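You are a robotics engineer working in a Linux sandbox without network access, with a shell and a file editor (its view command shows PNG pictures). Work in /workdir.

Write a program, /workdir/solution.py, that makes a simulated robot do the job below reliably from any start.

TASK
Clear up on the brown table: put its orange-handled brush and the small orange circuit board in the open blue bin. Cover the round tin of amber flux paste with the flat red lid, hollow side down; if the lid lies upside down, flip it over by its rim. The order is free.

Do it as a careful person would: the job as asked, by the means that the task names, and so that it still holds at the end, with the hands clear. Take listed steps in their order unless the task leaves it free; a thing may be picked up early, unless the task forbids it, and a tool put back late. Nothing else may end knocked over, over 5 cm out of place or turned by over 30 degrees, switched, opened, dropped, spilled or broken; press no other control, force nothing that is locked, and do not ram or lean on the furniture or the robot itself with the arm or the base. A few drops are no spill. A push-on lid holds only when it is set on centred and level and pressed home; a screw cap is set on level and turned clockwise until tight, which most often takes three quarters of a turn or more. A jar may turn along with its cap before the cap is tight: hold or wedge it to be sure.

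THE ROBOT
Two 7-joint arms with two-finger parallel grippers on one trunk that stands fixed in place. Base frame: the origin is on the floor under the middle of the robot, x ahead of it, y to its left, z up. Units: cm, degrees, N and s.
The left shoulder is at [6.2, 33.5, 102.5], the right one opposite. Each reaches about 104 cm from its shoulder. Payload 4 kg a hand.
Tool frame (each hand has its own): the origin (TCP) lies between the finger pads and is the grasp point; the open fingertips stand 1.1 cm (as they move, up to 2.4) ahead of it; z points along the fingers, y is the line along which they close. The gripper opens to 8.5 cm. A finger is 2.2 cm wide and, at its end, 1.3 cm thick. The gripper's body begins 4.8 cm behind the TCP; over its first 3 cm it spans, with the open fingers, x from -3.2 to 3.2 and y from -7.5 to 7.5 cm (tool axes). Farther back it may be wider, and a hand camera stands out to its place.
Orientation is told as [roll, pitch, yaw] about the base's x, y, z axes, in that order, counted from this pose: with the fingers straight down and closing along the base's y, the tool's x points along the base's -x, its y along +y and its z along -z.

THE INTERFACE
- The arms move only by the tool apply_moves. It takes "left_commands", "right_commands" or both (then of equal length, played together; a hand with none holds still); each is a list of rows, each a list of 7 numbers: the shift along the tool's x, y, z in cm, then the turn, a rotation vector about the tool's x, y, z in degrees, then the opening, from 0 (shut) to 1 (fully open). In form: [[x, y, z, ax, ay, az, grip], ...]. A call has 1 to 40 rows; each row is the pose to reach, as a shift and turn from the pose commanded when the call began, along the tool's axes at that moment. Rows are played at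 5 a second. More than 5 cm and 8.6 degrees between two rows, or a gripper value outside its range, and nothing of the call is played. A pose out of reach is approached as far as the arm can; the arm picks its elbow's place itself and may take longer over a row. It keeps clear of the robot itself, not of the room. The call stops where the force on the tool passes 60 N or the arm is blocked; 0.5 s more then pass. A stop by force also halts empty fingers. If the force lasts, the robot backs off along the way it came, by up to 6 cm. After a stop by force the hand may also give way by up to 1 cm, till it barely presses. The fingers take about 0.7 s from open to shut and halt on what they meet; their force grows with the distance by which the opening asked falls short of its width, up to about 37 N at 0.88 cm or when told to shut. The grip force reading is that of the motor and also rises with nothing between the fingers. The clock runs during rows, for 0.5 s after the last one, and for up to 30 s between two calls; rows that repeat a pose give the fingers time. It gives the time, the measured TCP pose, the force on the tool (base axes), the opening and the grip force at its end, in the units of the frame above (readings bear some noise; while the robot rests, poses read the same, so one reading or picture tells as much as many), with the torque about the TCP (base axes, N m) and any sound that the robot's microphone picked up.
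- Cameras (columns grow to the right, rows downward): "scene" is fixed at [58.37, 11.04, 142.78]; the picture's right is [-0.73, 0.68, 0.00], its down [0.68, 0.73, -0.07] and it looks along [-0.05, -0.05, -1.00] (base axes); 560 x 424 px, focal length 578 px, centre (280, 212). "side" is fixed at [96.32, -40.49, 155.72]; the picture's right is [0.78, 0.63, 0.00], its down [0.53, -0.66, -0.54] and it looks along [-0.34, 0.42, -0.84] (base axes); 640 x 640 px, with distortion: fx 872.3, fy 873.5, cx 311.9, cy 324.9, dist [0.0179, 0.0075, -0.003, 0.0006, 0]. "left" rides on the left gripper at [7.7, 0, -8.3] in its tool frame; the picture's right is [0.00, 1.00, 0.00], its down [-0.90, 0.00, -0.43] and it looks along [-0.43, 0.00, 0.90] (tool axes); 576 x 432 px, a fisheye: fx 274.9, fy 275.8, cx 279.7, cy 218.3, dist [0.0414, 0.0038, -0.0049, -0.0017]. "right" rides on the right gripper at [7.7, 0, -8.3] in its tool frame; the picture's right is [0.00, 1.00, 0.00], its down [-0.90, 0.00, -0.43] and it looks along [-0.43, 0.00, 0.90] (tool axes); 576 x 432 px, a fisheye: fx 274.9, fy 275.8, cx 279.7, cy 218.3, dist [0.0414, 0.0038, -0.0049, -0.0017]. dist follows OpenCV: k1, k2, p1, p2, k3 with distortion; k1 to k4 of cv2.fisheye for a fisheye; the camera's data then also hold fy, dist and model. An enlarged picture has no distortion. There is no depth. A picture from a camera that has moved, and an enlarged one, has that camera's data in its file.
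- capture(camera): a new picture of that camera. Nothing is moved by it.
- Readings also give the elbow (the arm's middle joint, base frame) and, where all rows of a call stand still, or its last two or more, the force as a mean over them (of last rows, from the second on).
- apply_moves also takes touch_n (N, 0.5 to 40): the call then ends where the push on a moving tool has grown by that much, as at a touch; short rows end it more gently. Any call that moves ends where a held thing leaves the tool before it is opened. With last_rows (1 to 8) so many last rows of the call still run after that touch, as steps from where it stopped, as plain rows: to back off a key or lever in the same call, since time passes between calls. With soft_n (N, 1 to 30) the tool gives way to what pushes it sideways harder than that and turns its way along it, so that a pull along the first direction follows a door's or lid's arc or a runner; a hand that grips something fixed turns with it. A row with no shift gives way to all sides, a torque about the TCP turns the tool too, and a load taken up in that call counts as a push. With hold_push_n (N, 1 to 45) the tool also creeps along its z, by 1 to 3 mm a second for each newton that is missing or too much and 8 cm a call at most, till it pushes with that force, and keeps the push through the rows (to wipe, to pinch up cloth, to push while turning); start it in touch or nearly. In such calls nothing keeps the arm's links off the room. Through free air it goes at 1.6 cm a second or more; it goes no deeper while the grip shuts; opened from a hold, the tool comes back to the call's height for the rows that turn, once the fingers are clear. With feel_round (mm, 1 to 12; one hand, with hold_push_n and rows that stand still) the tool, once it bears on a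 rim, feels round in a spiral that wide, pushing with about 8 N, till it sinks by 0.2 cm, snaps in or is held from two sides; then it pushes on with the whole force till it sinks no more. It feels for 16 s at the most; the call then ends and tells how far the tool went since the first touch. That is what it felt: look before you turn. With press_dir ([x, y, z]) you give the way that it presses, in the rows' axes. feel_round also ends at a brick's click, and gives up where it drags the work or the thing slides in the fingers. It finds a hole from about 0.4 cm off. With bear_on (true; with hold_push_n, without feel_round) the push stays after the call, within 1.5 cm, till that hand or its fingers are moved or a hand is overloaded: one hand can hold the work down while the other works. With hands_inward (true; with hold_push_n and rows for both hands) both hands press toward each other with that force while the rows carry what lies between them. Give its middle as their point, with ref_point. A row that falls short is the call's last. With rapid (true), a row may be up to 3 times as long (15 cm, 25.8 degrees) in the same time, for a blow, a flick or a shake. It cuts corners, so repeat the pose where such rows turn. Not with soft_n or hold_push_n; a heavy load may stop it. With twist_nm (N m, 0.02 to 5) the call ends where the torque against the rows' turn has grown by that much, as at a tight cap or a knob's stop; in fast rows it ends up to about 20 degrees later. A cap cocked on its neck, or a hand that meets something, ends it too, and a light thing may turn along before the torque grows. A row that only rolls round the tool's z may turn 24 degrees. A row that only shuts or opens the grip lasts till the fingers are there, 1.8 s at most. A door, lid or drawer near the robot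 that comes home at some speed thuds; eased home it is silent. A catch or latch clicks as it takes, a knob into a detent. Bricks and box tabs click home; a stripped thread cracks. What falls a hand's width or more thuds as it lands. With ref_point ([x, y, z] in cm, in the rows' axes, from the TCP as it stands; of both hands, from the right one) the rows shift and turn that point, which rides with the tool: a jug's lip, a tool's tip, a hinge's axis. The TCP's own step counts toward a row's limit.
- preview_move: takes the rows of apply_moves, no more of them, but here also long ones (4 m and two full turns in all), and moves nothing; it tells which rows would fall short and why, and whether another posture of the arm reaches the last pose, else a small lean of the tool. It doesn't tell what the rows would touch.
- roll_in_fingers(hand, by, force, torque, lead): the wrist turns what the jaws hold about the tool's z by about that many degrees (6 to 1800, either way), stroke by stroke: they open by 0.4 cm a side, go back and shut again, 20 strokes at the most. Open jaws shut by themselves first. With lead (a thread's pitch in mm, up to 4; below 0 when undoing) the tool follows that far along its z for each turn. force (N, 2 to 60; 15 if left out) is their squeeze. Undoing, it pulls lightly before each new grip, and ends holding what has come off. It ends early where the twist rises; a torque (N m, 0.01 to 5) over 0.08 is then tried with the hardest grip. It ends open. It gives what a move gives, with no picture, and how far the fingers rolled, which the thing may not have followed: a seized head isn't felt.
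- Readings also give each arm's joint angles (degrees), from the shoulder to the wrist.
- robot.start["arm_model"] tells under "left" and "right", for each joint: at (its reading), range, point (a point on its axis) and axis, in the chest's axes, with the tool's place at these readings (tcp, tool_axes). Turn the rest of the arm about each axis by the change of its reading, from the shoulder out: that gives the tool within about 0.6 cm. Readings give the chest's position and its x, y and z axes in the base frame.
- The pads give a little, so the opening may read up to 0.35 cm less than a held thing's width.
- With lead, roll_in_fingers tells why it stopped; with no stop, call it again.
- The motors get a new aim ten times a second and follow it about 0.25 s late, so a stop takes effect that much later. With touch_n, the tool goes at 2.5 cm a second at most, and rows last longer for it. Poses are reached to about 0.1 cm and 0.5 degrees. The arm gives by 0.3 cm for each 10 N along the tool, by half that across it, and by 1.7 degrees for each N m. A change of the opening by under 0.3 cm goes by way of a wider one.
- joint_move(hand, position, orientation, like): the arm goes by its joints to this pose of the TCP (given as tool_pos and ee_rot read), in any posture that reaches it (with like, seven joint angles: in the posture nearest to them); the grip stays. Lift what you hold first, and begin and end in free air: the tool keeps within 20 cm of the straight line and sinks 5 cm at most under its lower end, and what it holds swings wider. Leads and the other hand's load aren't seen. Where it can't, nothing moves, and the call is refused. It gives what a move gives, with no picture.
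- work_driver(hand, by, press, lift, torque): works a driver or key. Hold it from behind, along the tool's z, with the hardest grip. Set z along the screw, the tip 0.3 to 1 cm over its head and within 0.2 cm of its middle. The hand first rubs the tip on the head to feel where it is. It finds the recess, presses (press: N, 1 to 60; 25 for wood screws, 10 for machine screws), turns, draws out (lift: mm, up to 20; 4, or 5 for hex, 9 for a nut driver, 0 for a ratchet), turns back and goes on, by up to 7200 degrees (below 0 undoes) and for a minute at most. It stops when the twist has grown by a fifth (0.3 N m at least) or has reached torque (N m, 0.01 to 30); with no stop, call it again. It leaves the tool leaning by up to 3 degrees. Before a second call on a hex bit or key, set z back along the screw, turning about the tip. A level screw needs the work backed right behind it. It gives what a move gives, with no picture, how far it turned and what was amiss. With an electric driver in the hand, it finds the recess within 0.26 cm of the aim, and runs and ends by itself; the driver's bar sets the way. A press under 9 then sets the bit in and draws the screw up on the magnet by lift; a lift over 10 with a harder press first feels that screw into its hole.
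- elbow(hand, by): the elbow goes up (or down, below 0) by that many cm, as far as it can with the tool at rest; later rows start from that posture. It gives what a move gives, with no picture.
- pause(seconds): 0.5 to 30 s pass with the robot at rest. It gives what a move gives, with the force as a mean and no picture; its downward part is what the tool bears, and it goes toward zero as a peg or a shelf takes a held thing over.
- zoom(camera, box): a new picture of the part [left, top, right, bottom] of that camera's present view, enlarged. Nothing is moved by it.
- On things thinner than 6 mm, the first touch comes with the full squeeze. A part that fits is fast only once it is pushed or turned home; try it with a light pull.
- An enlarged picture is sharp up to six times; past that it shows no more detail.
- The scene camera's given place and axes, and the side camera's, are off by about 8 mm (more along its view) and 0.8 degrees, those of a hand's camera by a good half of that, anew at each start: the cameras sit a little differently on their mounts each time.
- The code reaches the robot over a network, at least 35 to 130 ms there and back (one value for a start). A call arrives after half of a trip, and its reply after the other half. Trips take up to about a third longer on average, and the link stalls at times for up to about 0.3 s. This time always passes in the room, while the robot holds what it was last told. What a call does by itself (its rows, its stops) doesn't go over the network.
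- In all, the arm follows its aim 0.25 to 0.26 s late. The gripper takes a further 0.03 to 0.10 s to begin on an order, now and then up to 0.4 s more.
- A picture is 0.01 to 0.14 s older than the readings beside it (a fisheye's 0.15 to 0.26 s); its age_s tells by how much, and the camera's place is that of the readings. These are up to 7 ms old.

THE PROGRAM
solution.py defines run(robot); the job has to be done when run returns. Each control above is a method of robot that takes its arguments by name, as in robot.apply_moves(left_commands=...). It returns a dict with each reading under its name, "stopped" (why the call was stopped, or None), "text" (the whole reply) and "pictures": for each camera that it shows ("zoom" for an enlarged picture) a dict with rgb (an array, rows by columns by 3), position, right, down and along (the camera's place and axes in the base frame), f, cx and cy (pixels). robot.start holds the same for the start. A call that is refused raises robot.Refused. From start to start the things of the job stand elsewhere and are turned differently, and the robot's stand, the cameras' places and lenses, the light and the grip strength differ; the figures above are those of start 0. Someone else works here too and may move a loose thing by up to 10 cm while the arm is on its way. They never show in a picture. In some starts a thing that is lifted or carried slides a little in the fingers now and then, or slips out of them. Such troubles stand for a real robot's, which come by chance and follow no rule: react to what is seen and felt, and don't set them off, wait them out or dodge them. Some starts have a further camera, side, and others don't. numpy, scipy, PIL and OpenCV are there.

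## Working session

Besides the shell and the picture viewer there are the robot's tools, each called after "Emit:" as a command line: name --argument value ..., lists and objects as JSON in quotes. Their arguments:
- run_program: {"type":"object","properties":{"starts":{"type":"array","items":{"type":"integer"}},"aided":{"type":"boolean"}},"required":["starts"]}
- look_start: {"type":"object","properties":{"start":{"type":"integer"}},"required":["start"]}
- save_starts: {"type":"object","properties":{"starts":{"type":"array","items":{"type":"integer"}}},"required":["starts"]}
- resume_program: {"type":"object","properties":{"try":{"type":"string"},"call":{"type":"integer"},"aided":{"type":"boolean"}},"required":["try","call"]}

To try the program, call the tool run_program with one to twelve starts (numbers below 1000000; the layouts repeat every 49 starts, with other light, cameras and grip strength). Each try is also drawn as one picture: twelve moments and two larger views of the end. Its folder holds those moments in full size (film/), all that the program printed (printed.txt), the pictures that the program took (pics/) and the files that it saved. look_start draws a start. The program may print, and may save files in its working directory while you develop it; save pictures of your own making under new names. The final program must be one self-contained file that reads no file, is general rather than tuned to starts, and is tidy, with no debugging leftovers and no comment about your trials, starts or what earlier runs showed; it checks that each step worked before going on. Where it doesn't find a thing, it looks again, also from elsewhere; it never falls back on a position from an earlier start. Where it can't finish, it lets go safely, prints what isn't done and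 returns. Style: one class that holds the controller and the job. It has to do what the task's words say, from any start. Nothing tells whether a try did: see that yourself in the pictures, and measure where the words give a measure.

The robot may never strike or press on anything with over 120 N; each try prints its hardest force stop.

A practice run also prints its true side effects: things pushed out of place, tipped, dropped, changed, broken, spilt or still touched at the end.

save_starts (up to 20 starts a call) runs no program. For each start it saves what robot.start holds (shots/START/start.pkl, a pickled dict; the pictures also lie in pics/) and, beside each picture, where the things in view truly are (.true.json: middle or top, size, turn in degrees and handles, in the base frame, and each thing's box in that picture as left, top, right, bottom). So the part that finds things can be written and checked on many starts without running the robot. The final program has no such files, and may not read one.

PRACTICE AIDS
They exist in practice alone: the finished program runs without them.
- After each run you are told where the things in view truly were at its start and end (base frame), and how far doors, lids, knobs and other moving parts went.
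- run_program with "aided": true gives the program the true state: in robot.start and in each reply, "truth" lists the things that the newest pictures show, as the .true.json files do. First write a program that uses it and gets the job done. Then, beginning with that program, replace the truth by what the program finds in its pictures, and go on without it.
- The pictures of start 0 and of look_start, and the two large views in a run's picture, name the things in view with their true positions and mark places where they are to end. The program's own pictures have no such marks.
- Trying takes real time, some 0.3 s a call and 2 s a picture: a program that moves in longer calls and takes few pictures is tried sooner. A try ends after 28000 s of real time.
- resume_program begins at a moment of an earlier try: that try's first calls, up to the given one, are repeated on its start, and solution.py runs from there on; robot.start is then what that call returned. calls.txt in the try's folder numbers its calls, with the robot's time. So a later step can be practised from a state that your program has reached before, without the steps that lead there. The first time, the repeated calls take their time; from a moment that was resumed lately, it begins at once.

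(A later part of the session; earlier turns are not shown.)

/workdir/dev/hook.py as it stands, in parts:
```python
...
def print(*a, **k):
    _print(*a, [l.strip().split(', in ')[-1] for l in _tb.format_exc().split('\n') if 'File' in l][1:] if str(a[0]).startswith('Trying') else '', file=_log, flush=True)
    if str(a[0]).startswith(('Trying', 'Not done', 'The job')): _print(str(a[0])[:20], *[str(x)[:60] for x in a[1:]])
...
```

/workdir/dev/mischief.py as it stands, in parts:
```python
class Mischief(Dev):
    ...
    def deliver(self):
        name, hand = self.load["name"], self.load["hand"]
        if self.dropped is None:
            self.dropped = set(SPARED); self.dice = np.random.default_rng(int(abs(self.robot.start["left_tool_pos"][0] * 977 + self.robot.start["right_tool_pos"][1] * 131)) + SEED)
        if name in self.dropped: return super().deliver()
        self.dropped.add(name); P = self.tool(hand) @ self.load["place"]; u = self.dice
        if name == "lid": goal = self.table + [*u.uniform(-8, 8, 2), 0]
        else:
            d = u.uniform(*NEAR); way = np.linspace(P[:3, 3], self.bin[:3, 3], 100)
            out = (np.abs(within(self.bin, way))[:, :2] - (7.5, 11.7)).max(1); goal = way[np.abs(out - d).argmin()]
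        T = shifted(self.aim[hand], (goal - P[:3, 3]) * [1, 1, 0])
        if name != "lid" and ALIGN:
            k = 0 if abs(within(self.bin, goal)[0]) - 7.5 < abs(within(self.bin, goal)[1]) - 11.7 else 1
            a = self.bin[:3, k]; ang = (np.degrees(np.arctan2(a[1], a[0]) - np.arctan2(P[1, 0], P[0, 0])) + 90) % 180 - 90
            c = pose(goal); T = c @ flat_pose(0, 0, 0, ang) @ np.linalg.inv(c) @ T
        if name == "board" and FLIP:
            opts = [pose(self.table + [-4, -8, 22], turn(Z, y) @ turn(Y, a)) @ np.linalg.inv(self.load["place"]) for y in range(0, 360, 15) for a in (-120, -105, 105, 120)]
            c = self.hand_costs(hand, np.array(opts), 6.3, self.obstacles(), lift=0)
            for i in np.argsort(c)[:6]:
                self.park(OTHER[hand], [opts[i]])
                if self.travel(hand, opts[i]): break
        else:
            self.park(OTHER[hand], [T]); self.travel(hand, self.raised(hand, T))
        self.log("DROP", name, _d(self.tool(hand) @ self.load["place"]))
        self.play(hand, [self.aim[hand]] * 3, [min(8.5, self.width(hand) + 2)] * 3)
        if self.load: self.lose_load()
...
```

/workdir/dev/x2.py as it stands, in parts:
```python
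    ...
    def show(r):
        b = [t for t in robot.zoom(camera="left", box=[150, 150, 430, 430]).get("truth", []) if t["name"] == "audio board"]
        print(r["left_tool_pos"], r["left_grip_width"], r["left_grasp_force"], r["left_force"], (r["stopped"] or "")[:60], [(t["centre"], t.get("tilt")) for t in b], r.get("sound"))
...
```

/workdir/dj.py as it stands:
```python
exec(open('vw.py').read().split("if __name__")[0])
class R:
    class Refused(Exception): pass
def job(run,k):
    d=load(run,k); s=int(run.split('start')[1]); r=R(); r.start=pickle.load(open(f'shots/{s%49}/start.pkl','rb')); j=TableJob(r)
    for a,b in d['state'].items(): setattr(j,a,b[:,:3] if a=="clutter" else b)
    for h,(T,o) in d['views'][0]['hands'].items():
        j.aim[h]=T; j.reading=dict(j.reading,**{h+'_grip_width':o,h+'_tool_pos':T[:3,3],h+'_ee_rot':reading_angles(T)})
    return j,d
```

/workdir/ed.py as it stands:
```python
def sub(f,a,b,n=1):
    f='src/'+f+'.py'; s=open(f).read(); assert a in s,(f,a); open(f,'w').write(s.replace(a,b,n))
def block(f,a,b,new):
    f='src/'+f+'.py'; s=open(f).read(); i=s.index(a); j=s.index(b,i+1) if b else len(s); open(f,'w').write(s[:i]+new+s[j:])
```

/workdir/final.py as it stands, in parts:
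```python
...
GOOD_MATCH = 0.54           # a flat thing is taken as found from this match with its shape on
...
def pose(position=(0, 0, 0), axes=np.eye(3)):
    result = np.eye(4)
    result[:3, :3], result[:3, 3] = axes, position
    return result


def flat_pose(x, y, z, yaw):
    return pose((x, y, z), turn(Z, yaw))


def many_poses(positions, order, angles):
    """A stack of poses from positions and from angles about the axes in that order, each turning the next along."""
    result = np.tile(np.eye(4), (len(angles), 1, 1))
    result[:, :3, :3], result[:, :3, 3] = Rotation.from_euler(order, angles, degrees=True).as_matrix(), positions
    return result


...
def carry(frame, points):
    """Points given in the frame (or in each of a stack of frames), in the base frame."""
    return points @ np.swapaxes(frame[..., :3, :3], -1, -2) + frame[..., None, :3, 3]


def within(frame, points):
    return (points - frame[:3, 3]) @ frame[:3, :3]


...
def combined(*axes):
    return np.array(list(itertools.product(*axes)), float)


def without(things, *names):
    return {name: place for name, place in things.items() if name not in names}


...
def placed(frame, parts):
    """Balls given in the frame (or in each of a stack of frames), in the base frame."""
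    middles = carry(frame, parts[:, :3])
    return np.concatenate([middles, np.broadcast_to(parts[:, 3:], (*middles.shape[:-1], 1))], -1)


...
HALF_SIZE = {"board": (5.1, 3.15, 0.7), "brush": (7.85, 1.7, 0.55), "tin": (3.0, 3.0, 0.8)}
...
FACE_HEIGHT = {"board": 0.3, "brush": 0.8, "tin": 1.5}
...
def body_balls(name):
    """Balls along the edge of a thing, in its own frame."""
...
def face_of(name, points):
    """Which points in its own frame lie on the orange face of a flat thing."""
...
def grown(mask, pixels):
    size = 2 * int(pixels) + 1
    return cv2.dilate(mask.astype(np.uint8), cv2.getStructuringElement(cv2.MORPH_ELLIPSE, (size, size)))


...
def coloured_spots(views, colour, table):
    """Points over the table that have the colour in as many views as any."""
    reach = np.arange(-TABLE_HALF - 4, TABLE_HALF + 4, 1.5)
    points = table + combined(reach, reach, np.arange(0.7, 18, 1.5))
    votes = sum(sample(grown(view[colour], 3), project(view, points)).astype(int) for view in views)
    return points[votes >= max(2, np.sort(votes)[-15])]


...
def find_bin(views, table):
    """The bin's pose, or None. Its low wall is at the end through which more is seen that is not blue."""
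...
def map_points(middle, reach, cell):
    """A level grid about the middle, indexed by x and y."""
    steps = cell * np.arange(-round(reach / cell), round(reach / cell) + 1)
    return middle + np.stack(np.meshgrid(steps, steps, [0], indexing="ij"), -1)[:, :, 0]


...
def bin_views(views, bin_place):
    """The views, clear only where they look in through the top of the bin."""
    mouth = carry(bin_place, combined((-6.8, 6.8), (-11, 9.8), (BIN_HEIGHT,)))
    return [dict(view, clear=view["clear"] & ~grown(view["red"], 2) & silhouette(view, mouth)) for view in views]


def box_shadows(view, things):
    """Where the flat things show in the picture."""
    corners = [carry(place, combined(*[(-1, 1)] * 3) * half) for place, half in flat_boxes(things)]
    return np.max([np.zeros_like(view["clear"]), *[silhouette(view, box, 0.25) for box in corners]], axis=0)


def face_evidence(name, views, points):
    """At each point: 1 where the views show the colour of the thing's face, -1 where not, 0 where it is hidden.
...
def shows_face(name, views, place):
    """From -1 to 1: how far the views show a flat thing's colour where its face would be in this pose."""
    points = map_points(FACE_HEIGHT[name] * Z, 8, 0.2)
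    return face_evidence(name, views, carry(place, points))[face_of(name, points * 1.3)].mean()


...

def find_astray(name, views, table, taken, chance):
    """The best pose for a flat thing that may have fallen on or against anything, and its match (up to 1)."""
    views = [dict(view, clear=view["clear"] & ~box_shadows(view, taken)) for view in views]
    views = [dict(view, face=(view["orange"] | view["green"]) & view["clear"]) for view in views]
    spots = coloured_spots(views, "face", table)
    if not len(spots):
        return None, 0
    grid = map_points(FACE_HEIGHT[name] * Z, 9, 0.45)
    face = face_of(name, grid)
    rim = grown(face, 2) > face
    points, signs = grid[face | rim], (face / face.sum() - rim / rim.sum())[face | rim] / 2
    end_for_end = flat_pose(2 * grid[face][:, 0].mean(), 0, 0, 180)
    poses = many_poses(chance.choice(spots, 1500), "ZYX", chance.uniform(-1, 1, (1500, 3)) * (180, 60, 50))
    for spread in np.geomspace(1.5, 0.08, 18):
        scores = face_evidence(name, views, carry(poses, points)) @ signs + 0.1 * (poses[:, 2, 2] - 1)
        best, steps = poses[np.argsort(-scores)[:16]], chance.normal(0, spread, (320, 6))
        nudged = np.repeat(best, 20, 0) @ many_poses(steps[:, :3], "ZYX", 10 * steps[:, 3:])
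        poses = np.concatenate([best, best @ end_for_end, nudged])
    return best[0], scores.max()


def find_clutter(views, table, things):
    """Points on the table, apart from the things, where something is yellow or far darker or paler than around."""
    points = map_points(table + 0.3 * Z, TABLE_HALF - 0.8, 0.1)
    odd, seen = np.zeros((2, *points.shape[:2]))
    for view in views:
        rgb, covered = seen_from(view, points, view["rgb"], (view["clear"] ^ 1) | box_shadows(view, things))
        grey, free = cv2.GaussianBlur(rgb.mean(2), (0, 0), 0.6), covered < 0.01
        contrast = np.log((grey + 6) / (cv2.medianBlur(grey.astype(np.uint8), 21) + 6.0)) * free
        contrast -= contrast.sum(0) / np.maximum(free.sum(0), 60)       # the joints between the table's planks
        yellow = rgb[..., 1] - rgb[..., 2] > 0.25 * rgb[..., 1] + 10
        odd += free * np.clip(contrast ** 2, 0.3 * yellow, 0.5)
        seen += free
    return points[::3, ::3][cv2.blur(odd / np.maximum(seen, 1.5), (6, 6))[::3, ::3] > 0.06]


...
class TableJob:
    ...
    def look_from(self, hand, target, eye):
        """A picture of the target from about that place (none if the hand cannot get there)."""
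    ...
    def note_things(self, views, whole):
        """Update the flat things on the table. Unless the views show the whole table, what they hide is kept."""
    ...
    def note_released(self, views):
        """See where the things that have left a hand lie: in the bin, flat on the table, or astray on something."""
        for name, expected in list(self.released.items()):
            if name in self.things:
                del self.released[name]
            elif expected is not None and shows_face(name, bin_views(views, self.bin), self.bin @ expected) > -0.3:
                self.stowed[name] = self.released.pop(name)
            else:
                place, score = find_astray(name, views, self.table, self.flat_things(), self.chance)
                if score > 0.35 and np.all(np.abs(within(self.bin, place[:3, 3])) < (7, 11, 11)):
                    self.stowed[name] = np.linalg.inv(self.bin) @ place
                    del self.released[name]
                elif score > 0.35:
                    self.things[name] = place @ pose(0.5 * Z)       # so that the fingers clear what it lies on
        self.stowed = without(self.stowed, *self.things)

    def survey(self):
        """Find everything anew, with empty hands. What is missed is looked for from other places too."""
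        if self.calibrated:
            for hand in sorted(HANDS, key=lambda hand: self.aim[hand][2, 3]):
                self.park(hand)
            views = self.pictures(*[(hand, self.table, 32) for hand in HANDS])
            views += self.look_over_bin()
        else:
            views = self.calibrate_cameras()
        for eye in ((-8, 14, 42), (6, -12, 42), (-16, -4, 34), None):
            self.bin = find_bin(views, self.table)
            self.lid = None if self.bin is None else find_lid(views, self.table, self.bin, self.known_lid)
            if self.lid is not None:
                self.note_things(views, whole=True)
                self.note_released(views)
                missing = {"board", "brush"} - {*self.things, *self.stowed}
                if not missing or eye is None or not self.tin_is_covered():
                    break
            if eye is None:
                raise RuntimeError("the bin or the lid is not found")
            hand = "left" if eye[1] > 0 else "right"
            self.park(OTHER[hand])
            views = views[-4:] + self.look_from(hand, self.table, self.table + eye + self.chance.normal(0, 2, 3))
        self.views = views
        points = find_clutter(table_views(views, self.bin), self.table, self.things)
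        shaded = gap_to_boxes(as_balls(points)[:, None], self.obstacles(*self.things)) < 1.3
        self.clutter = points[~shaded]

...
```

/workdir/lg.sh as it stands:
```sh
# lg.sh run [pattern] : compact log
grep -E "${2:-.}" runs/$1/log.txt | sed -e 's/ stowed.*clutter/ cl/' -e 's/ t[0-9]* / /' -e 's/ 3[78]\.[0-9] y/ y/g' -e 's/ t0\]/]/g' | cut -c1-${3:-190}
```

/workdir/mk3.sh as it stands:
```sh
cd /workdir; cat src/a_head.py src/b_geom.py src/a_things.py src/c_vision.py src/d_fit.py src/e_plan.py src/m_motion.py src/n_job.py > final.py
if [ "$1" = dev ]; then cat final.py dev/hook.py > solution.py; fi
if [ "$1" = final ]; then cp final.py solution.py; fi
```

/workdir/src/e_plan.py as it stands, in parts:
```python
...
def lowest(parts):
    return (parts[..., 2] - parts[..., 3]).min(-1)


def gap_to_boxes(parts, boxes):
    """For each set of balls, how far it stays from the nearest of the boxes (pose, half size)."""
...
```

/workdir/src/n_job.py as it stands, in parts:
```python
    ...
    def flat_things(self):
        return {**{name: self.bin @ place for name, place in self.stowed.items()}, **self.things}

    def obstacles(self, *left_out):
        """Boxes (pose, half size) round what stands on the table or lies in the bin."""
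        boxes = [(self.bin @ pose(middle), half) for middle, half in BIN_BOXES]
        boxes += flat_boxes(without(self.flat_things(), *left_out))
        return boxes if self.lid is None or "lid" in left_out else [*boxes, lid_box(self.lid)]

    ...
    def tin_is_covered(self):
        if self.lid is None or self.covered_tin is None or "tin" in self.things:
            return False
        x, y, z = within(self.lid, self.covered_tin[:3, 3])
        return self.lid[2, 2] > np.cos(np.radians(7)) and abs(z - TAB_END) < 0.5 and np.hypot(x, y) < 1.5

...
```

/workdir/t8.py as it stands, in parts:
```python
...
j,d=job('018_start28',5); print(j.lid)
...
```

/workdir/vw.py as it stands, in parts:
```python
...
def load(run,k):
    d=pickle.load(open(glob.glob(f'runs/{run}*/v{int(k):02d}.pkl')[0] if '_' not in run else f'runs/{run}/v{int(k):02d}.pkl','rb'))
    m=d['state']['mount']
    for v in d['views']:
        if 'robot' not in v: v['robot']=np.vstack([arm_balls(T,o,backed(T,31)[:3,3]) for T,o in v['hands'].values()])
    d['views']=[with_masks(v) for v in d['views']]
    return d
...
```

```bash
cd /workdir && cat > e2.py <<'EOF'
from ed import *
sub('d_fit','''        scores = face_evidence(name, views, carry(poses, points)) @ signs + 0.1 * (poses[:, 2, 2] - 1)
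''','''        where = carry(poses, points)
        sunk = np.maximum(0, table[2] - where[:, signs > 0, 2].min(1))
        scores = face_evidence(name, views, where) @ signs + 0.1 * (poses[:, 2, 2] - 1) - 0.3 * sunk
''')
block('m_motion','''        for name, expected in list(self.released.items()):''','''        self.stowed = without(self.stowed, *self.things)''','''        for name, expected in list(self.released.items()):
            if expected is not None and name not in self.things:
                if shows_face(name, bin_views(views, self.bin), self.bin @ expected) > -0.3:
                    self.stowed[name] = self.released.pop(name)
                    continue
            place, score = find_astray(name, views, self.table, without(self.flat_things(), name), self.chance)
            rise = carry(place, combined((-1, 1), (-1, 1), (0,)) * HALF_SIZE[name])[:, 2].max() - self.table[2]
            if name in self.things and (score < 0.7 or rise < 1):
                del self.released[name]
            elif score > 0.35 and np.all(np.abs(within(self.bin, place[:3, 3])) < (7, 11, 11)):
                self.things, self.released = without(self.things, name), without(self.released, name)
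                self.stowed[name] = np.linalg.inv(self.bin) @ place
            elif score > GOOD_MATCH:
                self.things[name] = place @ pose(0.5 * Z)       # so that the fingers clear what it lies on
''')
sub('d_fit','''        return None, 0
    grid''','''        return pose(table), 0
    grid''')
EOF
python3 e2.py && sh mk3.sh x && grep -n "DROP\|left the fingers\|survey" runs/033_start210/log.txt | cut -c1-200; for r in 028_start13 028_start2 028_start6 028_start8 029_start13 029_start17 029_start19 029_start6 030_start20 030_start22 030_start26 030_start29 031_start23 031_start27 031_start36 032_start36 032_start85; do echo $r $(grep -o "DROP [a-z]*\|survey v[0-9]*" runs/$r/log.txt | sed 's/survey //;s/DROP /!/' | tr '\n' ' '); done
```

```text
1:#21 t24 survey v3 bin[63.2 16.7 37.9 y-116 t0](e-0.02,0.01) lid[65.2 15.6 39.0 y-35 t178](e0.10,0.09,-0.19 t180) tin[66.9 -4.4 37.9 y0 t0](e0.15,0.05) board[60.4 -13.7 37.9 y6 t0](e-0.05,0.15) brush
20:#99 t181 survey v12 bi lid[66.8 -4.4 39.9 y-36 t1](e0.02,0.02,0.12 t0) bo br stowed [] clutter 112 
30:#137 t255 survey v17 bi li bo stowed ['brush'] clutter 107 
38:Trying again: the board has left the fingers ['deliver', 'travel', 'travel', 'move', 'play', 'play', 'lose_load']
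39:#185 t333 survey v24 bi li stowed ['brush'] clutter 691 
028_start13 v3 v10 !brush v14 !board v18 v20 v25 v27 v32
028_start2 v3 !brush v7 !board v11 v17 v22 v31
028_start6 v3 v10 !brush v17 !board v24 v29 v31 v33 v35 v40
028_start8 v3 !brush v7 v12 !board v16 v21 v26 v35
029_start13 v3 v10 !brush v14 !board v18 v23 v25 v30
029_start17 v3 v10 !brush v14 !board v18 v20 v25 v30
029_start19 v3 v10 !brush v14 v19 !board v23 v25 v30
029_start6 v3 v10 !brush v17 !board v23 v27 v32 v37
030_start20 v3 v8 !lid v11 v20 v24 !board v28 v33 v42
030_start22 v3 !lid v6 v13 v18 v20 !board v24 v28 v33
030_start26 v3 v6 v13 v17 v22 !board v26 v31
030_start29 v3 v8 !lid v11 v22 !board v26 v31
031_start23 v3 v10 v15 !board v19 v24
031_start27 v3 v10 v15 !board v19 v24
031_start36 v3 v10 v14 v19 !board v26
032_start36 v3 v10 v15 !board v19 v24
032_start85 v3 v10 v15 v19 v23 v28
```

```bash
cd /workdir && cat > t23.py <<'EOF'
exec(open('dj.py').read())
N={"board":"audio board","brush":"flat brush"}
for a in sys.argv[1:]:
    run,name,k=a.split(':'); k=int(k); j,d=job(run,k); views=[v for q in (k-1,k) for v in load(run,q)['views']]
    j.released={name:None}; j.things=without(j.things,name); j.stowed=without(j.stowed,name); j.load=None
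    j.bin=find_bin(views,j.table); j.note_things(views,True); f=name in j.things; j.note_released(views); t=d['truth'].get(N[name])
    P=j.flat_things().get(name)
    print(a,'flat' if f else '-','stowed' if name in j.stowed else 'astray' if name in j.released and name in j.things else 'table' if name in j.things else 'LOST', None if P is None else (P[:3,3].round(1),round(np.degrees(np.arccos(min(1,P[2,2]))))), t and (t['centre'],t['tilt']))
EOF
python3 t23.py 033_start210:board:24 028_start13:brush:14 028_start13:board:18 028_start2:brush:7 028_start2:board:11 028_start6:brush:17 028_start6:board:24 028_start8:brush:7 028_start8:board:16 029_start13:brush:14 029_start13:board:18 029_start17:brush:14 029_start17:board:18 029_start19:brush:14 029_start19:board:23 029_start6:brush:17 029_start6:board:23 030_start20:board:28 030_start22:board:24 030_start26:board:26 030_start29:board:26 031_start23:board:19 031_start27:board:19 031_start36:board:26 032_start36:board:19
```

```text
033_start210:board:24 flat astray (array([59.6, -9. , 40. ]), 15) ([59.6, -9.3, 40.3], 17)
028_start13:brush:14 flat table (array([48.9,  7.2, 38. ]), 0) ([48.7, 7.0, 38.5], 0)
028_start13:board:18 flat astray (array([54.1,  1.5, 39.7]), 18) ([54.2, 1.5, 39.3], 11)
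028_start2:brush:7 flat astray (array([55.5,  0.6, 49. ]), 21) ([59.8, 8.1, 38.5], 179)
028_start2:board:11 flat table (array([58. ,  2.6, 38. ]), 0) ([58.0, 2.7, 39.5], 10)
028_start6:brush:17 - astray (array([50.5, -3.2, 43.2]), 71) ([51.2, -3.7, 38.8], 2)
028_start6:board:24 flat table (array([59.4,  1.2, 38. ]), 0) ([59.5, 1.1, 39.2], 5)
028_start8:brush:7 flat table (array([46.4, -7.7, 38. ]), 0) ([46.2, -7.7, 38.5], 0)
028_start8:board:16 flat astray (array([60.3, -5.2, 39.8]), 17) ([60.9, -4.4, 38.7], 0)
029_start13:brush:14 flat table (array([49.,  8., 38.]), 0) ([48.8, 7.8, 38.5], 0)
029_start13:board:18 flat table (array([51.3, -0.9, 38. ]), 0) ([51.2, -1.1, 38.7], 0)
029_start17:brush:14 flat table (array([55.6,  4.8, 38. ]), 0) ([55.6, 4.7, 38.5], 0)
029_start17:board:18 flat astray (array([49.5, 11.1, 40.4]), 20) ([50.2, 10.6, 38.7], 0)
029_start19:brush:14 flat table (array([52.2,  3.2, 38. ]), 0) ([52.1, 3.1, 38.5], 0)
029_start19:board:23 flat table (array([60.2,  1.4, 38. ]), 0) ([60.2, 1.5, 38.7], 0)
029_start6:brush:17 flat table (array([53.8, -0.2, 38. ]), 0) ([53.8, -0.5, 38.9], 3)
029_start6:board:23 flat table (array([56.6, -0.4, 38. ]), 0) ([56.4, -0.7, 39.6], 9)
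030_start20:board:28 flat table (array([53.8,  9.2, 38.1]), 0) ([58.7, 13.2, 38.7], 0)
030_start22:board:24 flat astray (array([55.9, -1.1, 39.8]), 9) ([56.2, -0.6, 38.7], 0)
030_start26:board:26 flat table (array([55.6, -7.2, 38. ]), 0) ([55.5, -7.4, 38.7], 0)
030_start29:board:26 flat table (array([50.6,  9.4, 37.9]), 0) ([50.6, 9.3, 38.7], 0)
031_start23:board:19 flat table (array([ 53.6, -17.2,  38. ]), 0) ([53.5, -17.2, 38.7], 0)
031_start27:board:19 flat table (array([ 55.2, -12. ,  38. ]), 0) ([55.1, -12.1, 38.7], 0)
031_start36:board:26 flat astray (array([50.2,  3. , 39.1]), 11) ([50.5, 3.1, 38.4], 175)
032_start36:board:19 flat table (array([47.8, -0.1, 37.9]), 0) ([47.9, -0.1, 38.4], 175)
```

```bash
cd /workdir && cat > e3.py <<'EOF'
from ed import *
block('d_fit','def find_astray(','def find_clutter(','''def face_matches(name, views, poses):
    """Up to 1: how well the face of a flat thing, in each pose, matches what the views show."""
    grid = map_points(FACE_HEIGHT[name] * Z, 9, 0.45)
    face = face_of(name, grid)
    rim = grown(face, 2) > face
    signs = (face / face.sum() - rim / rim.sum())[face | rim] / 2
    return face_evidence(name, views, carry(poses, grid[face | rim])) @ signs


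def find_astray(name, views, table, boxes, chance):
    """The best pose for a flat thing that may have fallen on or against any of the boxes, and its match (up to 1)."""
    views = [dict(view, face=(view["orange"] | view["green"]) & view["clear"]) for view in views]
    spots = coloured_spots(views, "face", table)
    if not len(spots):
        return pose(table), 0
    end_for_end = flat_pose(-5 * (name == "brush"), 0, 0, 180)
    poses = many_poses(chance.choice(spots, 1500), "ZYX", chance.uniform(-1, 1, (1500, 3)) * (180, 60, 50))
    for spread in np.geomspace(1.5, 0.08, 18):
        parts = placed(poses, body_balls(name))
        height = lowest(parts) - table[2]
        adrift = np.abs(np.minimum(height, gap_to_boxes(parts, boxes)))
        scores = face_matches(name, views, poses) + 0.2 * (poses[:, 2, 2] - 1) - 0.1 * np.maximum(0, adrift - 0.4)
        best, steps = poses[np.argsort(-scores)[:16]], chance.normal(0, spread, (320, 6))
        nudged = np.repeat(best, 20, 0) @ many_poses(steps[:, :3], "ZYX", 10 * steps[:, 3:])
        poses = np.concatenate([best, best @ end_for_end, nudged])
    return best[0], scores.max()


''')
block('m_motion','''            place, score = find_astray(''','''            elif score > 0.35''','''            others = without(self.flat_things(), name)
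            own = [dict(view, clear=view["clear"] & ~box_shadows(view, others)) for view in views]
            place, score = find_astray(name, own, self.table, self.obstacles(name), self.chance)
            self.dbg = (score, name in self.things and face_matches(name, own, self.things[name][None])[0])
            if name in self.things and score < face_matches(name, own, self.things[name][None])[0] + 0.15:
                del self.released[name]
''')
EOF
python3 e3.py && sh mk3.sh x && sed -i 's/print(a,/print(a,np.round(j.dbg,2),/' t23.py && cat > l23.txt <<'EOF'
033_start210:board:24 028_start13:brush:14 028_start13:board:18 028_start2:brush:7 028_start2:board:11 028_start6:brush:17 028_start6:board:24 028_start8:brush:7 028_start8:board:16 029_start13:brush:14 029_start13:board:18 029_start17:brush:14 029_start17:board:18 029_start19:brush:14 029_start19:board:23 029_start6:brush:17 029_start6:board:23 030_start20:board:28 030_start22:board:24 030_start26:board:26 030_start29:board:26 031_start23:board:19 031_start27:board:19 031_start36:board:26 032_start36:board:19
EOF
time python3 t23.py $(cat l23.txt)
```

```text
033_start210:board:24 [0.78 0.6 ] flat astray (array([59.6, -9. , 39.9]), 14) ([59.6, -9.3, 40.3], 17)
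028_start13:brush:14 [0.65 0.5 ] flat astray (array([49. ,  7. , 38.8]), 18) ([48.7, 7.0, 38.5], 0)
028_start13:board:18 [0.7  0.51] flat astray (array([54. ,  1.4, 39.7]), 18) ([54.2, 1.5, 39.3], 11)
028_start2:brush:7 [0.56 0.56] flat table (array([59.8,  8.2, 38. ]), 0) ([59.8, 8.1, 38.5], 179)
028_start2:board:11 [0.6  0.48] flat table (array([58. ,  2.6, 38. ]), 0) ([58.0, 2.7, 39.5], 10)
028_start6:brush:17 [0.54 0.  ] - astray (array([48. , -1.4, 44.4]), 56) ([51.2, -3.7, 38.8], 2)
028_start6:board:24 [0.72 0.68] flat table (array([59.4,  1.2, 38. ]), 0) ([59.5, 1.1, 39.2], 5)
028_start8:brush:7 [0.76 0.71] flat table (array([46.4, -7.7, 38. ]), 0) ([46.2, -7.7, 38.5], 0)
028_start8:board:16 [0.74 0.66] flat table (array([60.9, -4.4, 38. ]), 0) ([60.9, -4.4, 38.7], 0)
029_start13:brush:14 [0.57 0.26] flat astray (array([49.1,  7.6, 39. ]), 42) ([48.8, 7.8, 38.5], 0)
029_start13:board:18 [0.83 0.79] flat table (array([51.3, -0.9, 38. ]), 0) ([51.2, -1.1, 38.7], 0)
029_start17:brush:14 [0.65 0.58] flat table (array([55.6,  4.8, 38. ]), 0) ([55.6, 4.7, 38.5], 0)
029_start17:board:18 [0.75 0.65] flat table (array([49.9, 10.8, 38. ]), 0) ([50.2, 10.6, 38.7], 0)
029_start19:brush:14 [0.6  0.55] flat table (array([52.2,  3.2, 38. ]), 0) ([52.1, 3.1, 38.5], 0)
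029_start19:board:23 [0.61 0.53] flat table (array([60.2,  1.4, 38. ]), 0) ([60.2, 1.5, 38.7], 0)
029_start6:brush:17 [0.42 0.53] flat table (array([53.8, -0.2, 38. ]), 0) ([53.8, -0.5, 38.9], 3)
029_start6:board:23 [0.66 0.56] flat table (array([56.6, -0.4, 38. ]), 0) ([56.4, -0.7, 39.6], 9)
030_start20:board:28 [0.8  0.79] flat table (array([53.8,  9.2, 38.1]), 0) ([58.7, 13.2, 38.7], 0)
030_start22:board:24 [0.75 0.76] flat table (array([56.3, -0.6, 38. ]), 0) ([56.2, -0.6, 38.7], 0)
030_start26:board:26 [0.82 0.77] flat table (array([55.6, -7.2, 38. ]), 0) ([55.5, -7.4, 38.7], 0)
030_start29:board:26 [0.81 0.73] flat table (array([50.6,  9.4, 37.9]), 0) ([50.6, 9.3, 38.7], 0)
031_start23:board:19 [0.85 0.8 ] flat table (array([ 53.6, -17.2,  38. ]), 0) ([53.5, -17.2, 38.7], 0)
031_start27:board:19 [0.82 0.8 ] flat table (array([ 55.2, -12. ,  38. ]), 0) ([55.1, -12.1, 38.7], 0)
031_start36:board:26 [0.9  0.75] flat table (array([50.4,  3.2, 38. ]), 0) ([50.5, 3.1, 38.4], 175)
032_start36:board:19 [0.84 0.75] flat table (array([47.8, -0.1, 37.9]), 0) ([47.9, -0.1, 38.4], 175)
real	2m1.918s
user	1m23.893s
sys	0m48.770s
```

```bash
cd /workdir && cat > e4.py <<'EOF'
from ed import *
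sub('d_fit','''    end_for_end = flat_pose(-5 * (name == "brush"), 0, 0, 180)
    poses = many_poses(chance.choice(spots, 1500), "ZYX", chance.uniform(-1, 1, (1500, 3)) * (180, 60, 50))
''','''    end_for_end, turning = flat_pose(-5 * (name == "brush"), 0, 0, 180), np.array([1, 1, name == "board"])
    poses = many_poses(chance.choice(spots, 1500), "ZYX", chance.uniform(-1, 1, (1500, 3)) * (180, 60, 50) * turning)
''')
sub('d_fit','10 * steps[:, 3:])','10 * steps[:, 3:] * turning)')
sub('m_motion','''                missing = {"board", "brush"} - {*self.things, *self.stowed}
                if not missing or eye is None or not self.tin_is_covered():
                    break
''','''                missing = {"board", "brush"} - {*self.things, *self.stowed}
                if eye is None or not (self.released or (missing and self.tin_is_covered())):
                    break
''')
sub('m_motion','''            views = views[-4:] + self.look_from(hand, self.table, self.table + eye + self.chance.normal(0, 2, 3))
''','''            target = next((self.things[name][:3, 3] for name in self.released if name in self.things), self.table)
            views = views[-5:] + self.look_from(hand, target, target + eye + self.chance.normal(0, 2, 3))
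''')
EOF
python3 e4.py && sh mk3.sh x && python3 t23.py $(tr ' ' '\n' < l23.txt | grep brush)
```

```text
028_start13:brush:14 [0.61 0.5 ] flat table (array([48.9,  7.2, 38. ]), 0) ([48.7, 7.0, 38.5], 0)
028_start2:brush:7 [0.53 0.56] flat table (array([59.8,  8.2, 38. ]), 0) ([59.8, 8.1, 38.5], 179)
028_start6:brush:17 [0.46 0.  ] - LOST None ([51.2, -3.7, 38.8], 2)
028_start8:brush:7 [0.76 0.71] flat table (array([46.4, -7.7, 38. ]), 0) ([46.2, -7.7, 38.5], 0)
029_start13:brush:14 [0.46 0.26] flat astray (array([49.,  8., 38.]), 0) ([48.8, 7.8, 38.5], 0)
029_start17:brush:14 [0.65 0.58] flat table (array([55.6,  4.8, 38. ]), 0) ([55.6, 4.7, 38.5], 0)
029_start19:brush:14 [0.6  0.55] flat table (array([52.2,  3.2, 38. ]), 0) ([52.1, 3.1, 38.5], 0)
029_start6:brush:17 [0.42 0.53] flat table (array([53.8, -0.2, 38. ]), 0) ([53.8, -0.5, 38.9], 3)
```

```bash
cd /workdir && python3 - <<'EOF'
from ed import *
sub('m_motion','''            self.dbg = (score, name in self.things and face_matches(name, own, self.things[name][None])[0])
''','')
s=open('dev/mischief.py').read()
s=s.replace('''        else:
            d = u.uniform(*NEAR)''','''        elif NEAR is None: goal = carry(self.lid, np.array([[u.uniform(-7, 7), u.choice([-1, 1]) * u.uniform(2, 6), 0]]))[0]
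        else:
            d = u.uniform(*NEAR)''')
open('dev/mischief.py','w').write(s)
EOF
sed -i 's/np.round(j.dbg,2),//' t23.py; sh mk3.sh dev; (cat dev/mischief.py; echo 'SPARED, SEED, NEAR, ALIGN, FLIP = ["lid"], 1, None, False, False') >> solution.py; python3 -c "import solution"
```

```text
(no output)
```

Emit:
run_program --starts '[3,10,21,14,47,42]' --aided true

```text
start 3: the program ran to its end; ended at 468 s after 249 calls; force stops 0; side effects: none; picture: runs/034_start3/film.png
truly, at the start (base frame, cm): flat brush middle [54.1, 2.7, 38.5], turned 16.0 degrees; parts bin middle [67.1, 21.4, 44.2], turned 81.0 degrees; audio board middle [59.1, -7.6, 38.7], turned -99.0 degrees; lid middle [63.5, 18.5, 46.5], turned -99.0 degrees; tin of flux paste middle [69.5, -2.6, 38.8], turned 84.0 degrees; piece of sleeving middle [49.7, -5.4, 38.3]; brass lug middle [54.5, -1.2, 38.1], turned -89.0 degrees; screw middle [47.2, 2.6, 38.3], turned -170.0 degrees; fan rotor middle [61.3, -38.0, 39.4], turned to -0.0 degrees (shut 0.0, open 360.0)
truly, at the end (base frame, cm): flat brush middle [66.8, 21.3, 38.9], turned -9.0 degrees; parts bin middle [67.1, 21.3, 44.2], turned 82.0 degrees; audio board middle [65.5, 21.2, 40.1], turned -11.0 degrees; lid middle [68.8, -2.6, 39.8], turned 118.0 degrees; tin of flux paste middle [69.5, -2.6, 38.8], turned 84.0 degrees; fan rotor middle [61.3, -38.0, 39.4], turned to -0.0 degrees (shut 0.0, open 360.0); piece of sleeving middle [43.5, -3.1, 38.3]
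truly, parts that move: fan rotor turns from 0 (shut) to 360 (open) degrees: -0 at the start, -0 to -0 on the way, -0 at the end; fan head turns from 0 (shut) to 25 (open) degrees: -0 at the start, -0 to -0 on the way, -0 at the end; small pliers handle turns from 0 (shut) to 30 (open) degrees: 0 at the start, 0 to 0 on the way, 0 at the end
Trying again: the brush has left the fingers
Trying again: the board has left the fingers
The job is done.

start 10: the program ran to its end; ended at 417 s after 236 calls; force stops 0; side effects: none; picture: runs/034_start10/film.png
truly, at the start (base frame, cm): flat brush middle [54.1, -2.3, 38.5], turned 16.0 degrees; parts bin middle [71.6, 16.0, 44.2], turned 173.0 degrees; audio board middle [59.7, -12.3, 38.7], turned -108.0 degrees; lid middle [54.7, 8.7, 39.1], turned -90.0 degrees; tin of flux paste middle [75.7, -13.9, 38.8], turned -117.0 degrees; piece of sleeving middle [49.7, -10.4, 38.3]; brass lug middle [54.5, -6.2, 38.1], turned -89.0 degrees; fan rotor middle [61.3, -43.0, 39.4], turned to -0.0 degrees (shut 0.0, open 360.0)
truly, at the end (base frame, cm): flat brush middle [72.9, 17.2, 39.3], turned 84.0 degrees; parts bin middle [71.6, 16.0, 44.2], turned 173.0 degrees; audio board middle [72.4, 14.3, 39.1], turned -98.0 degrees; lid middle [75.9, -14.1, 39.6], turned 108.0 degrees; tin of flux paste middle [75.7, -13.9, 38.8], turned -117.0 degrees; piece of sleeving middle [49.7, -10.4, 38.3]; brass lug middle [54.2, -7.0, 38.1], turned -85.0 degrees; screw middle [47.2, -2.4, 38.3], turned -170.0 degrees
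truly, parts that move: fan rotor turns from 0 (shut) to 360 (open) degrees: -0 at the start, -0 to -0 on the way, -0 at the end; fan head turns from 0 (shut) to 25 (open) degrees: -0 at the start, -0 to -0 on the way, -0 at the end; small pliers handle turns from 0 (shut) to 30 (open) degrees: 0 at the start, 0 to 0 on the way, 0 at the end
Trying again: the board has left the fingers
Trying again: the brush has left the fingers
The job is done.

start 21: the program ran to its end; ended at 324 s after 180 calls; force stops 0; side effects: amber board on the floor; picture: runs/034_start21/film.png
truly, at the start (base frame, cm): flat brush middle [49.1, -2.3, 38.5], turned 16.0 degrees; parts bin middle [58.3, 16.5, 44.2], turned -107.0 degrees; audio board middle [59.5, -13.5, 38.7], turned 101.0 degrees; lid middle [59.1, 12.9, 46.6], turned -87.0 degrees; tin of flux paste middle [69.9, -9.5, 38.8], turned -85.0 degrees; fan rotor middle [56.3, -43.0, 39.4], turned to -0.0 degrees (shut 0.0, open 360.0); piece of sleeving middle [44.7, -10.4, 38.3]; brass lug middle [49.5, -6.2, 38.1], turned -89.0 degrees; fan head middle [63.5, -45.5, 37.3], turned to -0.0 degrees (shut 0.0, open 25.0); screw middle [42.2, -2.4, 38.3], turned -170.0 degrees
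truly, at the end (base frame, cm): flat brush middle [58.2, 16.3, 38.9], turned -2.0 degrees; parts bin middle [58.3, 16.4, 44.2], turned -107.0 degrees; audio board middle [90.2, 0.5, 0.4], turned 121.0 degrees; lid middle [70.1, -9.1, 39.8], turned 115.0 degrees; tin of flux paste middle [69.9, -9.5, 38.8], turned -85.0 degrees; piece of sleeving middle [44.7, -10.4, 38.3]; brass lug middle [49.5, -6.2, 38.1], turned -89.0 degrees; fan rotor middle [56.3, -43.0, 39.4], turned to -0.0 degrees (shut 0.0, open 360.0); screw middle [42.2, -2.4, 38.3], turned -170.0 degrees
truly, parts that move: fan rotor turns from 0 (shut) to 360 (open) degrees: -0 at the start, -0 to -0 on the way, -0 at the end; fan head turns from 0 (shut) to 25 (open) degrees: -0 at the start, -0 to -0 on the way, -0 at the end
Trying again: the brush has left the fingers
Trying again: the board has left the fingers
Not done: the board

start 14: the program ran to its end; ended at 817 s after 449 calls; force stops 0; side effects: none; picture: runs/034_start14/film.png
truly, at the start (base frame, cm): flat brush middle [49.1, -2.3, 38.5], turned 16.0 degrees; parts bin middle [63.2, 16.7, 44.2], turned -116.0 degrees; audio board middle [60.4, -13.8, 38.7], turned -84.0 degrees; lid middle [65.1, 15.5, 39.2], turned -35.0 degrees; tin of flux paste middle [66.8, -4.5, 38.8], turned 76.0 degrees; piece of sleeving middle [44.7, -10.4, 38.3]; brass lug middle [49.5, -6.2, 38.1], turned -89.0 degrees; fan rotor middle [56.3, -43.0, 39.4], turned to -0.0 degrees (shut 0.0, open 360.0)
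truly, at the end (base frame, cm): flat brush middle [62.9, 15.7, 39.9], turned -26.0 degrees; parts bin middle [63.2, 16.8, 44.2], turned -116.0 degrees; audio board middle [60.7, 18.2, 39.1], turned 34.0 degrees; lid middle [67.6, -4.5, 39.8], turned 161.0 degrees; tin of flux paste middle [66.8, -4.5, 38.8], turned 76.0 degrees; piece of sleeving middle [44.7, -10.4, 38.3]; brass lug middle [49.5, -6.2, 38.1], turned -89.0 degrees; fan rotor middle [56.3, -43.0, 39.4], turned to -0.0 degrees (shut 0.0, open 360.0); screw middle [42.2, -2.4, 38.3], turned -170.0 degrees
truly, parts that move: fan rotor turns from 0 (shut) to 360 (open) degrees: -0 at the start, -0 to -0 on the way, -0 at the end; small pliers handle turns from 0 (shut) to 30 (open) degrees: 0 at the start, 0 to 0 on the way, 0 at the end; fan head turns from 0 (shut) to 25 (open) degrees: -0 at the start, -0 to -0 on the way, -0 at the end
Trying again: the brush has left the fingers
Trying again: the board has left the fingers
Trying again: the fingers shut on 5.87 cm, not on 6.30 cm
Trying again: things keep changing their places
Trying again: things keep changing their places
Trying again: things keep changing their places
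Trying again: the board has left the fingers
Trying again: the board has been moved
The job is done.

start 47: the program ran to its end; ended at 451 s after 245 calls; force stops 0; side effects: brush on the floor; brush was dropped, not set down; picture: runs/034_start47/film.png
truly, at the start (base frame, cm): flat brush middle [49.1, -2.3, 38.5], turned 16.0 degrees; parts bin middle [65.6, 16.1, 44.2], turned -69.0 degrees; audio board middle [58.7, -12.2, 38.7], turned 94.0 degrees; lid middle [59.1, 12.4, 51.5], turned -90.0 degrees; tin of flux paste middle [69.8, -10.6, 38.8], turned -152.0 degrees; piece of sleeving middle [44.7, -10.4, 38.3]; brass lug middle [49.5, -6.2, 38.1], turned -89.0 degrees; screw middle [42.2, -2.3, 38.3], turned -170.0 degrees
truly, at the end (base frame, cm): flat brush middle [96.1, -2.7, 0.5], turned -26.0 degrees; parts bin middle [65.6, 16.1, 44.2], turned -69.0 degrees; audio board middle [65.8, 15.3, 38.8], turned 20.0 degrees; lid middle [69.9, -11.2, 39.6], turned -86.0 degrees; tin of flux paste middle [69.7, -10.7, 38.8], turned -152.0 degrees; piece of sleeving middle [44.7, -10.4, 38.3]; brass lug middle [49.5, -6.2, 38.1], turned -89.0 degrees; fan rotor middle [56.3, -43.0, 39.4], turned to -0.0 degrees (shut 0.0, open 360.0)
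truly, parts that move: fan rotor turns from 0 (shut) to 360 (open) degrees: -0 at the start, -0 to -0 on the way, -0 at the end; fan head turns from 0 (shut) to 25 (open) degrees: -0 at the start, -0 to -0 on the way, -0 at the end
Trying again: the brush has left the fingers
Trying again: the board has left the fingers
Trying again: the board has left the fingers
Not done: the brush

start 42: the program ran to its end; ended at 576 s after 328 calls; force stops 0; side effects: none; picture: runs/034_start42/film.png
truly, at the start (base frame, cm): flat brush middle [49.1, -2.3, 38.5], turned 16.0 degrees; parts bin middle [63.4, 16.5, 44.2], turned 98.0 degrees; audio board middle [55.1, -7.5, 38.7], turned -89.0 degrees; lid middle [60.5, 13.2, 46.3], turned -82.0 degrees; tin of flux paste middle [71.8, -3.1, 38.8], turned -94.0 degrees; piece of sleeving middle [44.7, -10.4, 38.3]; brass lug middle [49.5, -6.2, 38.1], turned -89.0 degrees; screw middle [42.2, -2.4, 38.3], turned -170.0 degrees; fan rotor middle [56.3, -43.0, 39.4], turned to -0.0 degrees (shut 0.0, open 360.0)
truly, at the end (base frame, cm): flat brush middle [62.3, 16.4, 38.9], turned 25.0 degrees; parts bin middle [63.4, 16.4, 44.2], turned 98.0 degrees; audio board middle [66.6, 16.0, 40.2], turned -171.0 degrees; lid middle [72.2, -3.0, 39.8], turned 113.0 degrees; tin of flux paste middle [71.8, -3.1, 38.8], turned -94.0 degrees; piece of sleeving middle [44.7, -10.4, 38.3]; brass lug middle [49.2, -6.2, 38.1], turned -89.0 degrees; fan rotor middle [56.3, -43.0, 39.4], turned to -0.0 degrees (shut 0.0, open 360.0); screw middle [42.2, -2.4, 38.3], turned -170.0 degrees
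truly, parts that move: fan rotor turns from 0 (shut) to 360 (open) degrees: -0 at the start, -0 to -0 on the way, -0 at the end; fan head turns from 0 (shut) to 25 (open) degrees: -0 at the start, -0 to -0 on the way, -0 at the end
Trying again: the brush has left the fingers
Trying again: the board has left the fingers
Trying again: the lid has left the fingers
Trying again: the lid has left the fingers
The job is done.
```

```bash
cd /workdir && sh lg.sh 034_start21 '.' 200 | tail -22; echo; sh lg.sh 034_start47 '.' 200 | tail -42
```

```text
#92 survey v14 bi li bo brush[47.5 -2.9 y14](e-0.05,-0.15) cl 114 
#92 fetch brush ['3.3 l T', '3.4 l T', '3.5 l T'] 
#99 glance v15 bi li bo br 
#102 close v16 brush False score 0.78 d 0.20 orange 0.96 (e-0.05,-0.15) (e-0.05,0.05) 
#102 pinch left tool [46.0 -3.3 40.5 y12 t168] in thing [-1.5   0.    2.57] [ 0.21  0.   -0.98]  
#104   feel True short [-0.22 -0.16  1.09] 
#106   felt [ 0.03  0.01 -0.16] w 1.56 
#113 glance v17 bi li bo 
#113 lower brush [58.3 16.3 39.7 y-2 t10] tool [57.2 16.3 42.7 y-2 t178] 
#116   feel True short [ 0.02 -0.03  0.28] 
#131 survey v19 bi li bo cl 117 
#131 fetch board ['11.2 r T', '11.5 r T', '11.6 r T'] 
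#140 glance v20 bi li bo 
#143 close v21 board False score 0.78 d 0.00 orange 0.71 (e-0.15,0.05) (e-0.15,0.05) 
#143 pinch right tool [60.4 -13.3 39.6 y10 t161] in thing [0.92 0.   2.05] [ 0.33  0.   -0.95]  
#145   feel True short [-0.29 -0.1   0.99] 
#147   felt [ 0.08  0.01 -0.23] w 6.29 
#153 DROP board [70.7 -3.9 53.1 y10] 
Trying again: the board has left the fingers ['deliver', 'lose_load']
#178 survey v26 bi li cl 112 
Not done: the board is not seen in the bin 
#180 end 

#50 lower lid [69.9 -10.7 39.8 y96] tool [65.7 -11.4 42.6 y96 t176] 
#53   feel True short [-0.09 -0.15  0.51] 
#65 survey v10 bi lid[69.8 -10.8 39.7 y94 t4](e-0.11,0.07,0.14 t2) bo br cl 112 
#65 fetch brush ['4.0 l T', '4.0 l T', '4.2 l T'] 
#72 glance v11 bi li bo br 
#75 close v12 brush False score 0.79 d 0.10 orange 0.96 (e0.05,-0.10) (e0.05,0.00) 
#75 pinch left tool [46.0 -3.3 40.5 y16 t161] in thing [-3.28  0.    2.62] [ 0.33  0.   -0.95]  
#77   feel True short [-0.34 -0.08  1.1 ] 
#79   felt [ 0.04  0.01 -0.12] w 1.68 
#83 DROP brush [71.8 -5.6 53.0 y16] 
Trying again: the brush has left the fingers ['deliver', 'lose_load']
#110 survey v17 bi li bo cl 101 
#110 fetch board ['11.8 r T', '11.9 r T', '11.9 r T'] 
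#116 glance v18 bi li bo 
#119 close v19 board False score 0.92 d 0.10 orange 0.73 (e-0.15,-0.10) (e-0.25,-0.10) 
#119 pinch right tool [58.3 -12.3 39.5 y-175 t168] in thing [-0.37  0.    1.98] [ 0.21  0.   -0.98]  
#121   feel True short [-0.29 -0.09  1.06] 
#123   felt [ 0.04  0.   -0.17] w 6.28 
#127 DROP board [65.2 -14.6 53.0 y5] 
Trying again: the board has left the fingers ['deliver', 'lose_load']
#151 survey v24 bi li board[62.1 -15.7 40.3 y2 t11](e-0.12,0.04) cl 247 
#151 fetch board ['11.0 r T', '12.4 r T', '12.6 r T'] 
#157 glance v25 bi li bo 
#160 close v26 board False score 0.50 d 2.31 orange 0.73 (e-0.12,0.04) (e0.28,0.54) 
#160 pinch right tool [61.6 -15.8 41.7 y1 t157] in thing [-0.37  0.    1.98] [ 0.21  0.   -0.98]  
#162   feel False short [0.05 0.08 0.05] 
#164   felt [ 0.4   0.12 -1.  ] w 6.18 
   #168 stop: stopped in row 14 (right hand): the held thing left the tool; the commanded pose is now th 
Trying again: the board has left the fingers ['deliver', 'deliver', 'travel', 'travel', 'move', 'play', 'play', 'lose_load']
#192 survey v31 bi li board[66.9 -2.3 40.6 y88 t20](e-0.25,0.30) cl 108 
#192 fetch board ['13.6 l T', '16.9 r T', '17.0 l T'] 
#200 glance v32 bi li bo 
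#203 close v33 board False score 0.67 d 2.59 orange 0.98 (e-0.25,0.30) (e-0.15,0.00) 
#203 pinch left tool [66.7 -4.4 42.9 y-93 t148] in thing [-2.63  0.    1.98] [-0.21  0.   -0.98]  
#205   feel False short [-0.03 -0.04  0.05] 
#207   felt [ 0.07 -0.56 -0.91] w 6.34 
#214 glance v34 bi li 
#214 lower board [65.9 15.1 39.2 y112 t10] tool [66.7 12.9 41.7 y-69 t158] 
#217   feel False short [-0.07 -0.06  0.09] 
#243 survey v39 bi li cl 109 
Not done: the brush is not seen in the bin 
#245 end 
```

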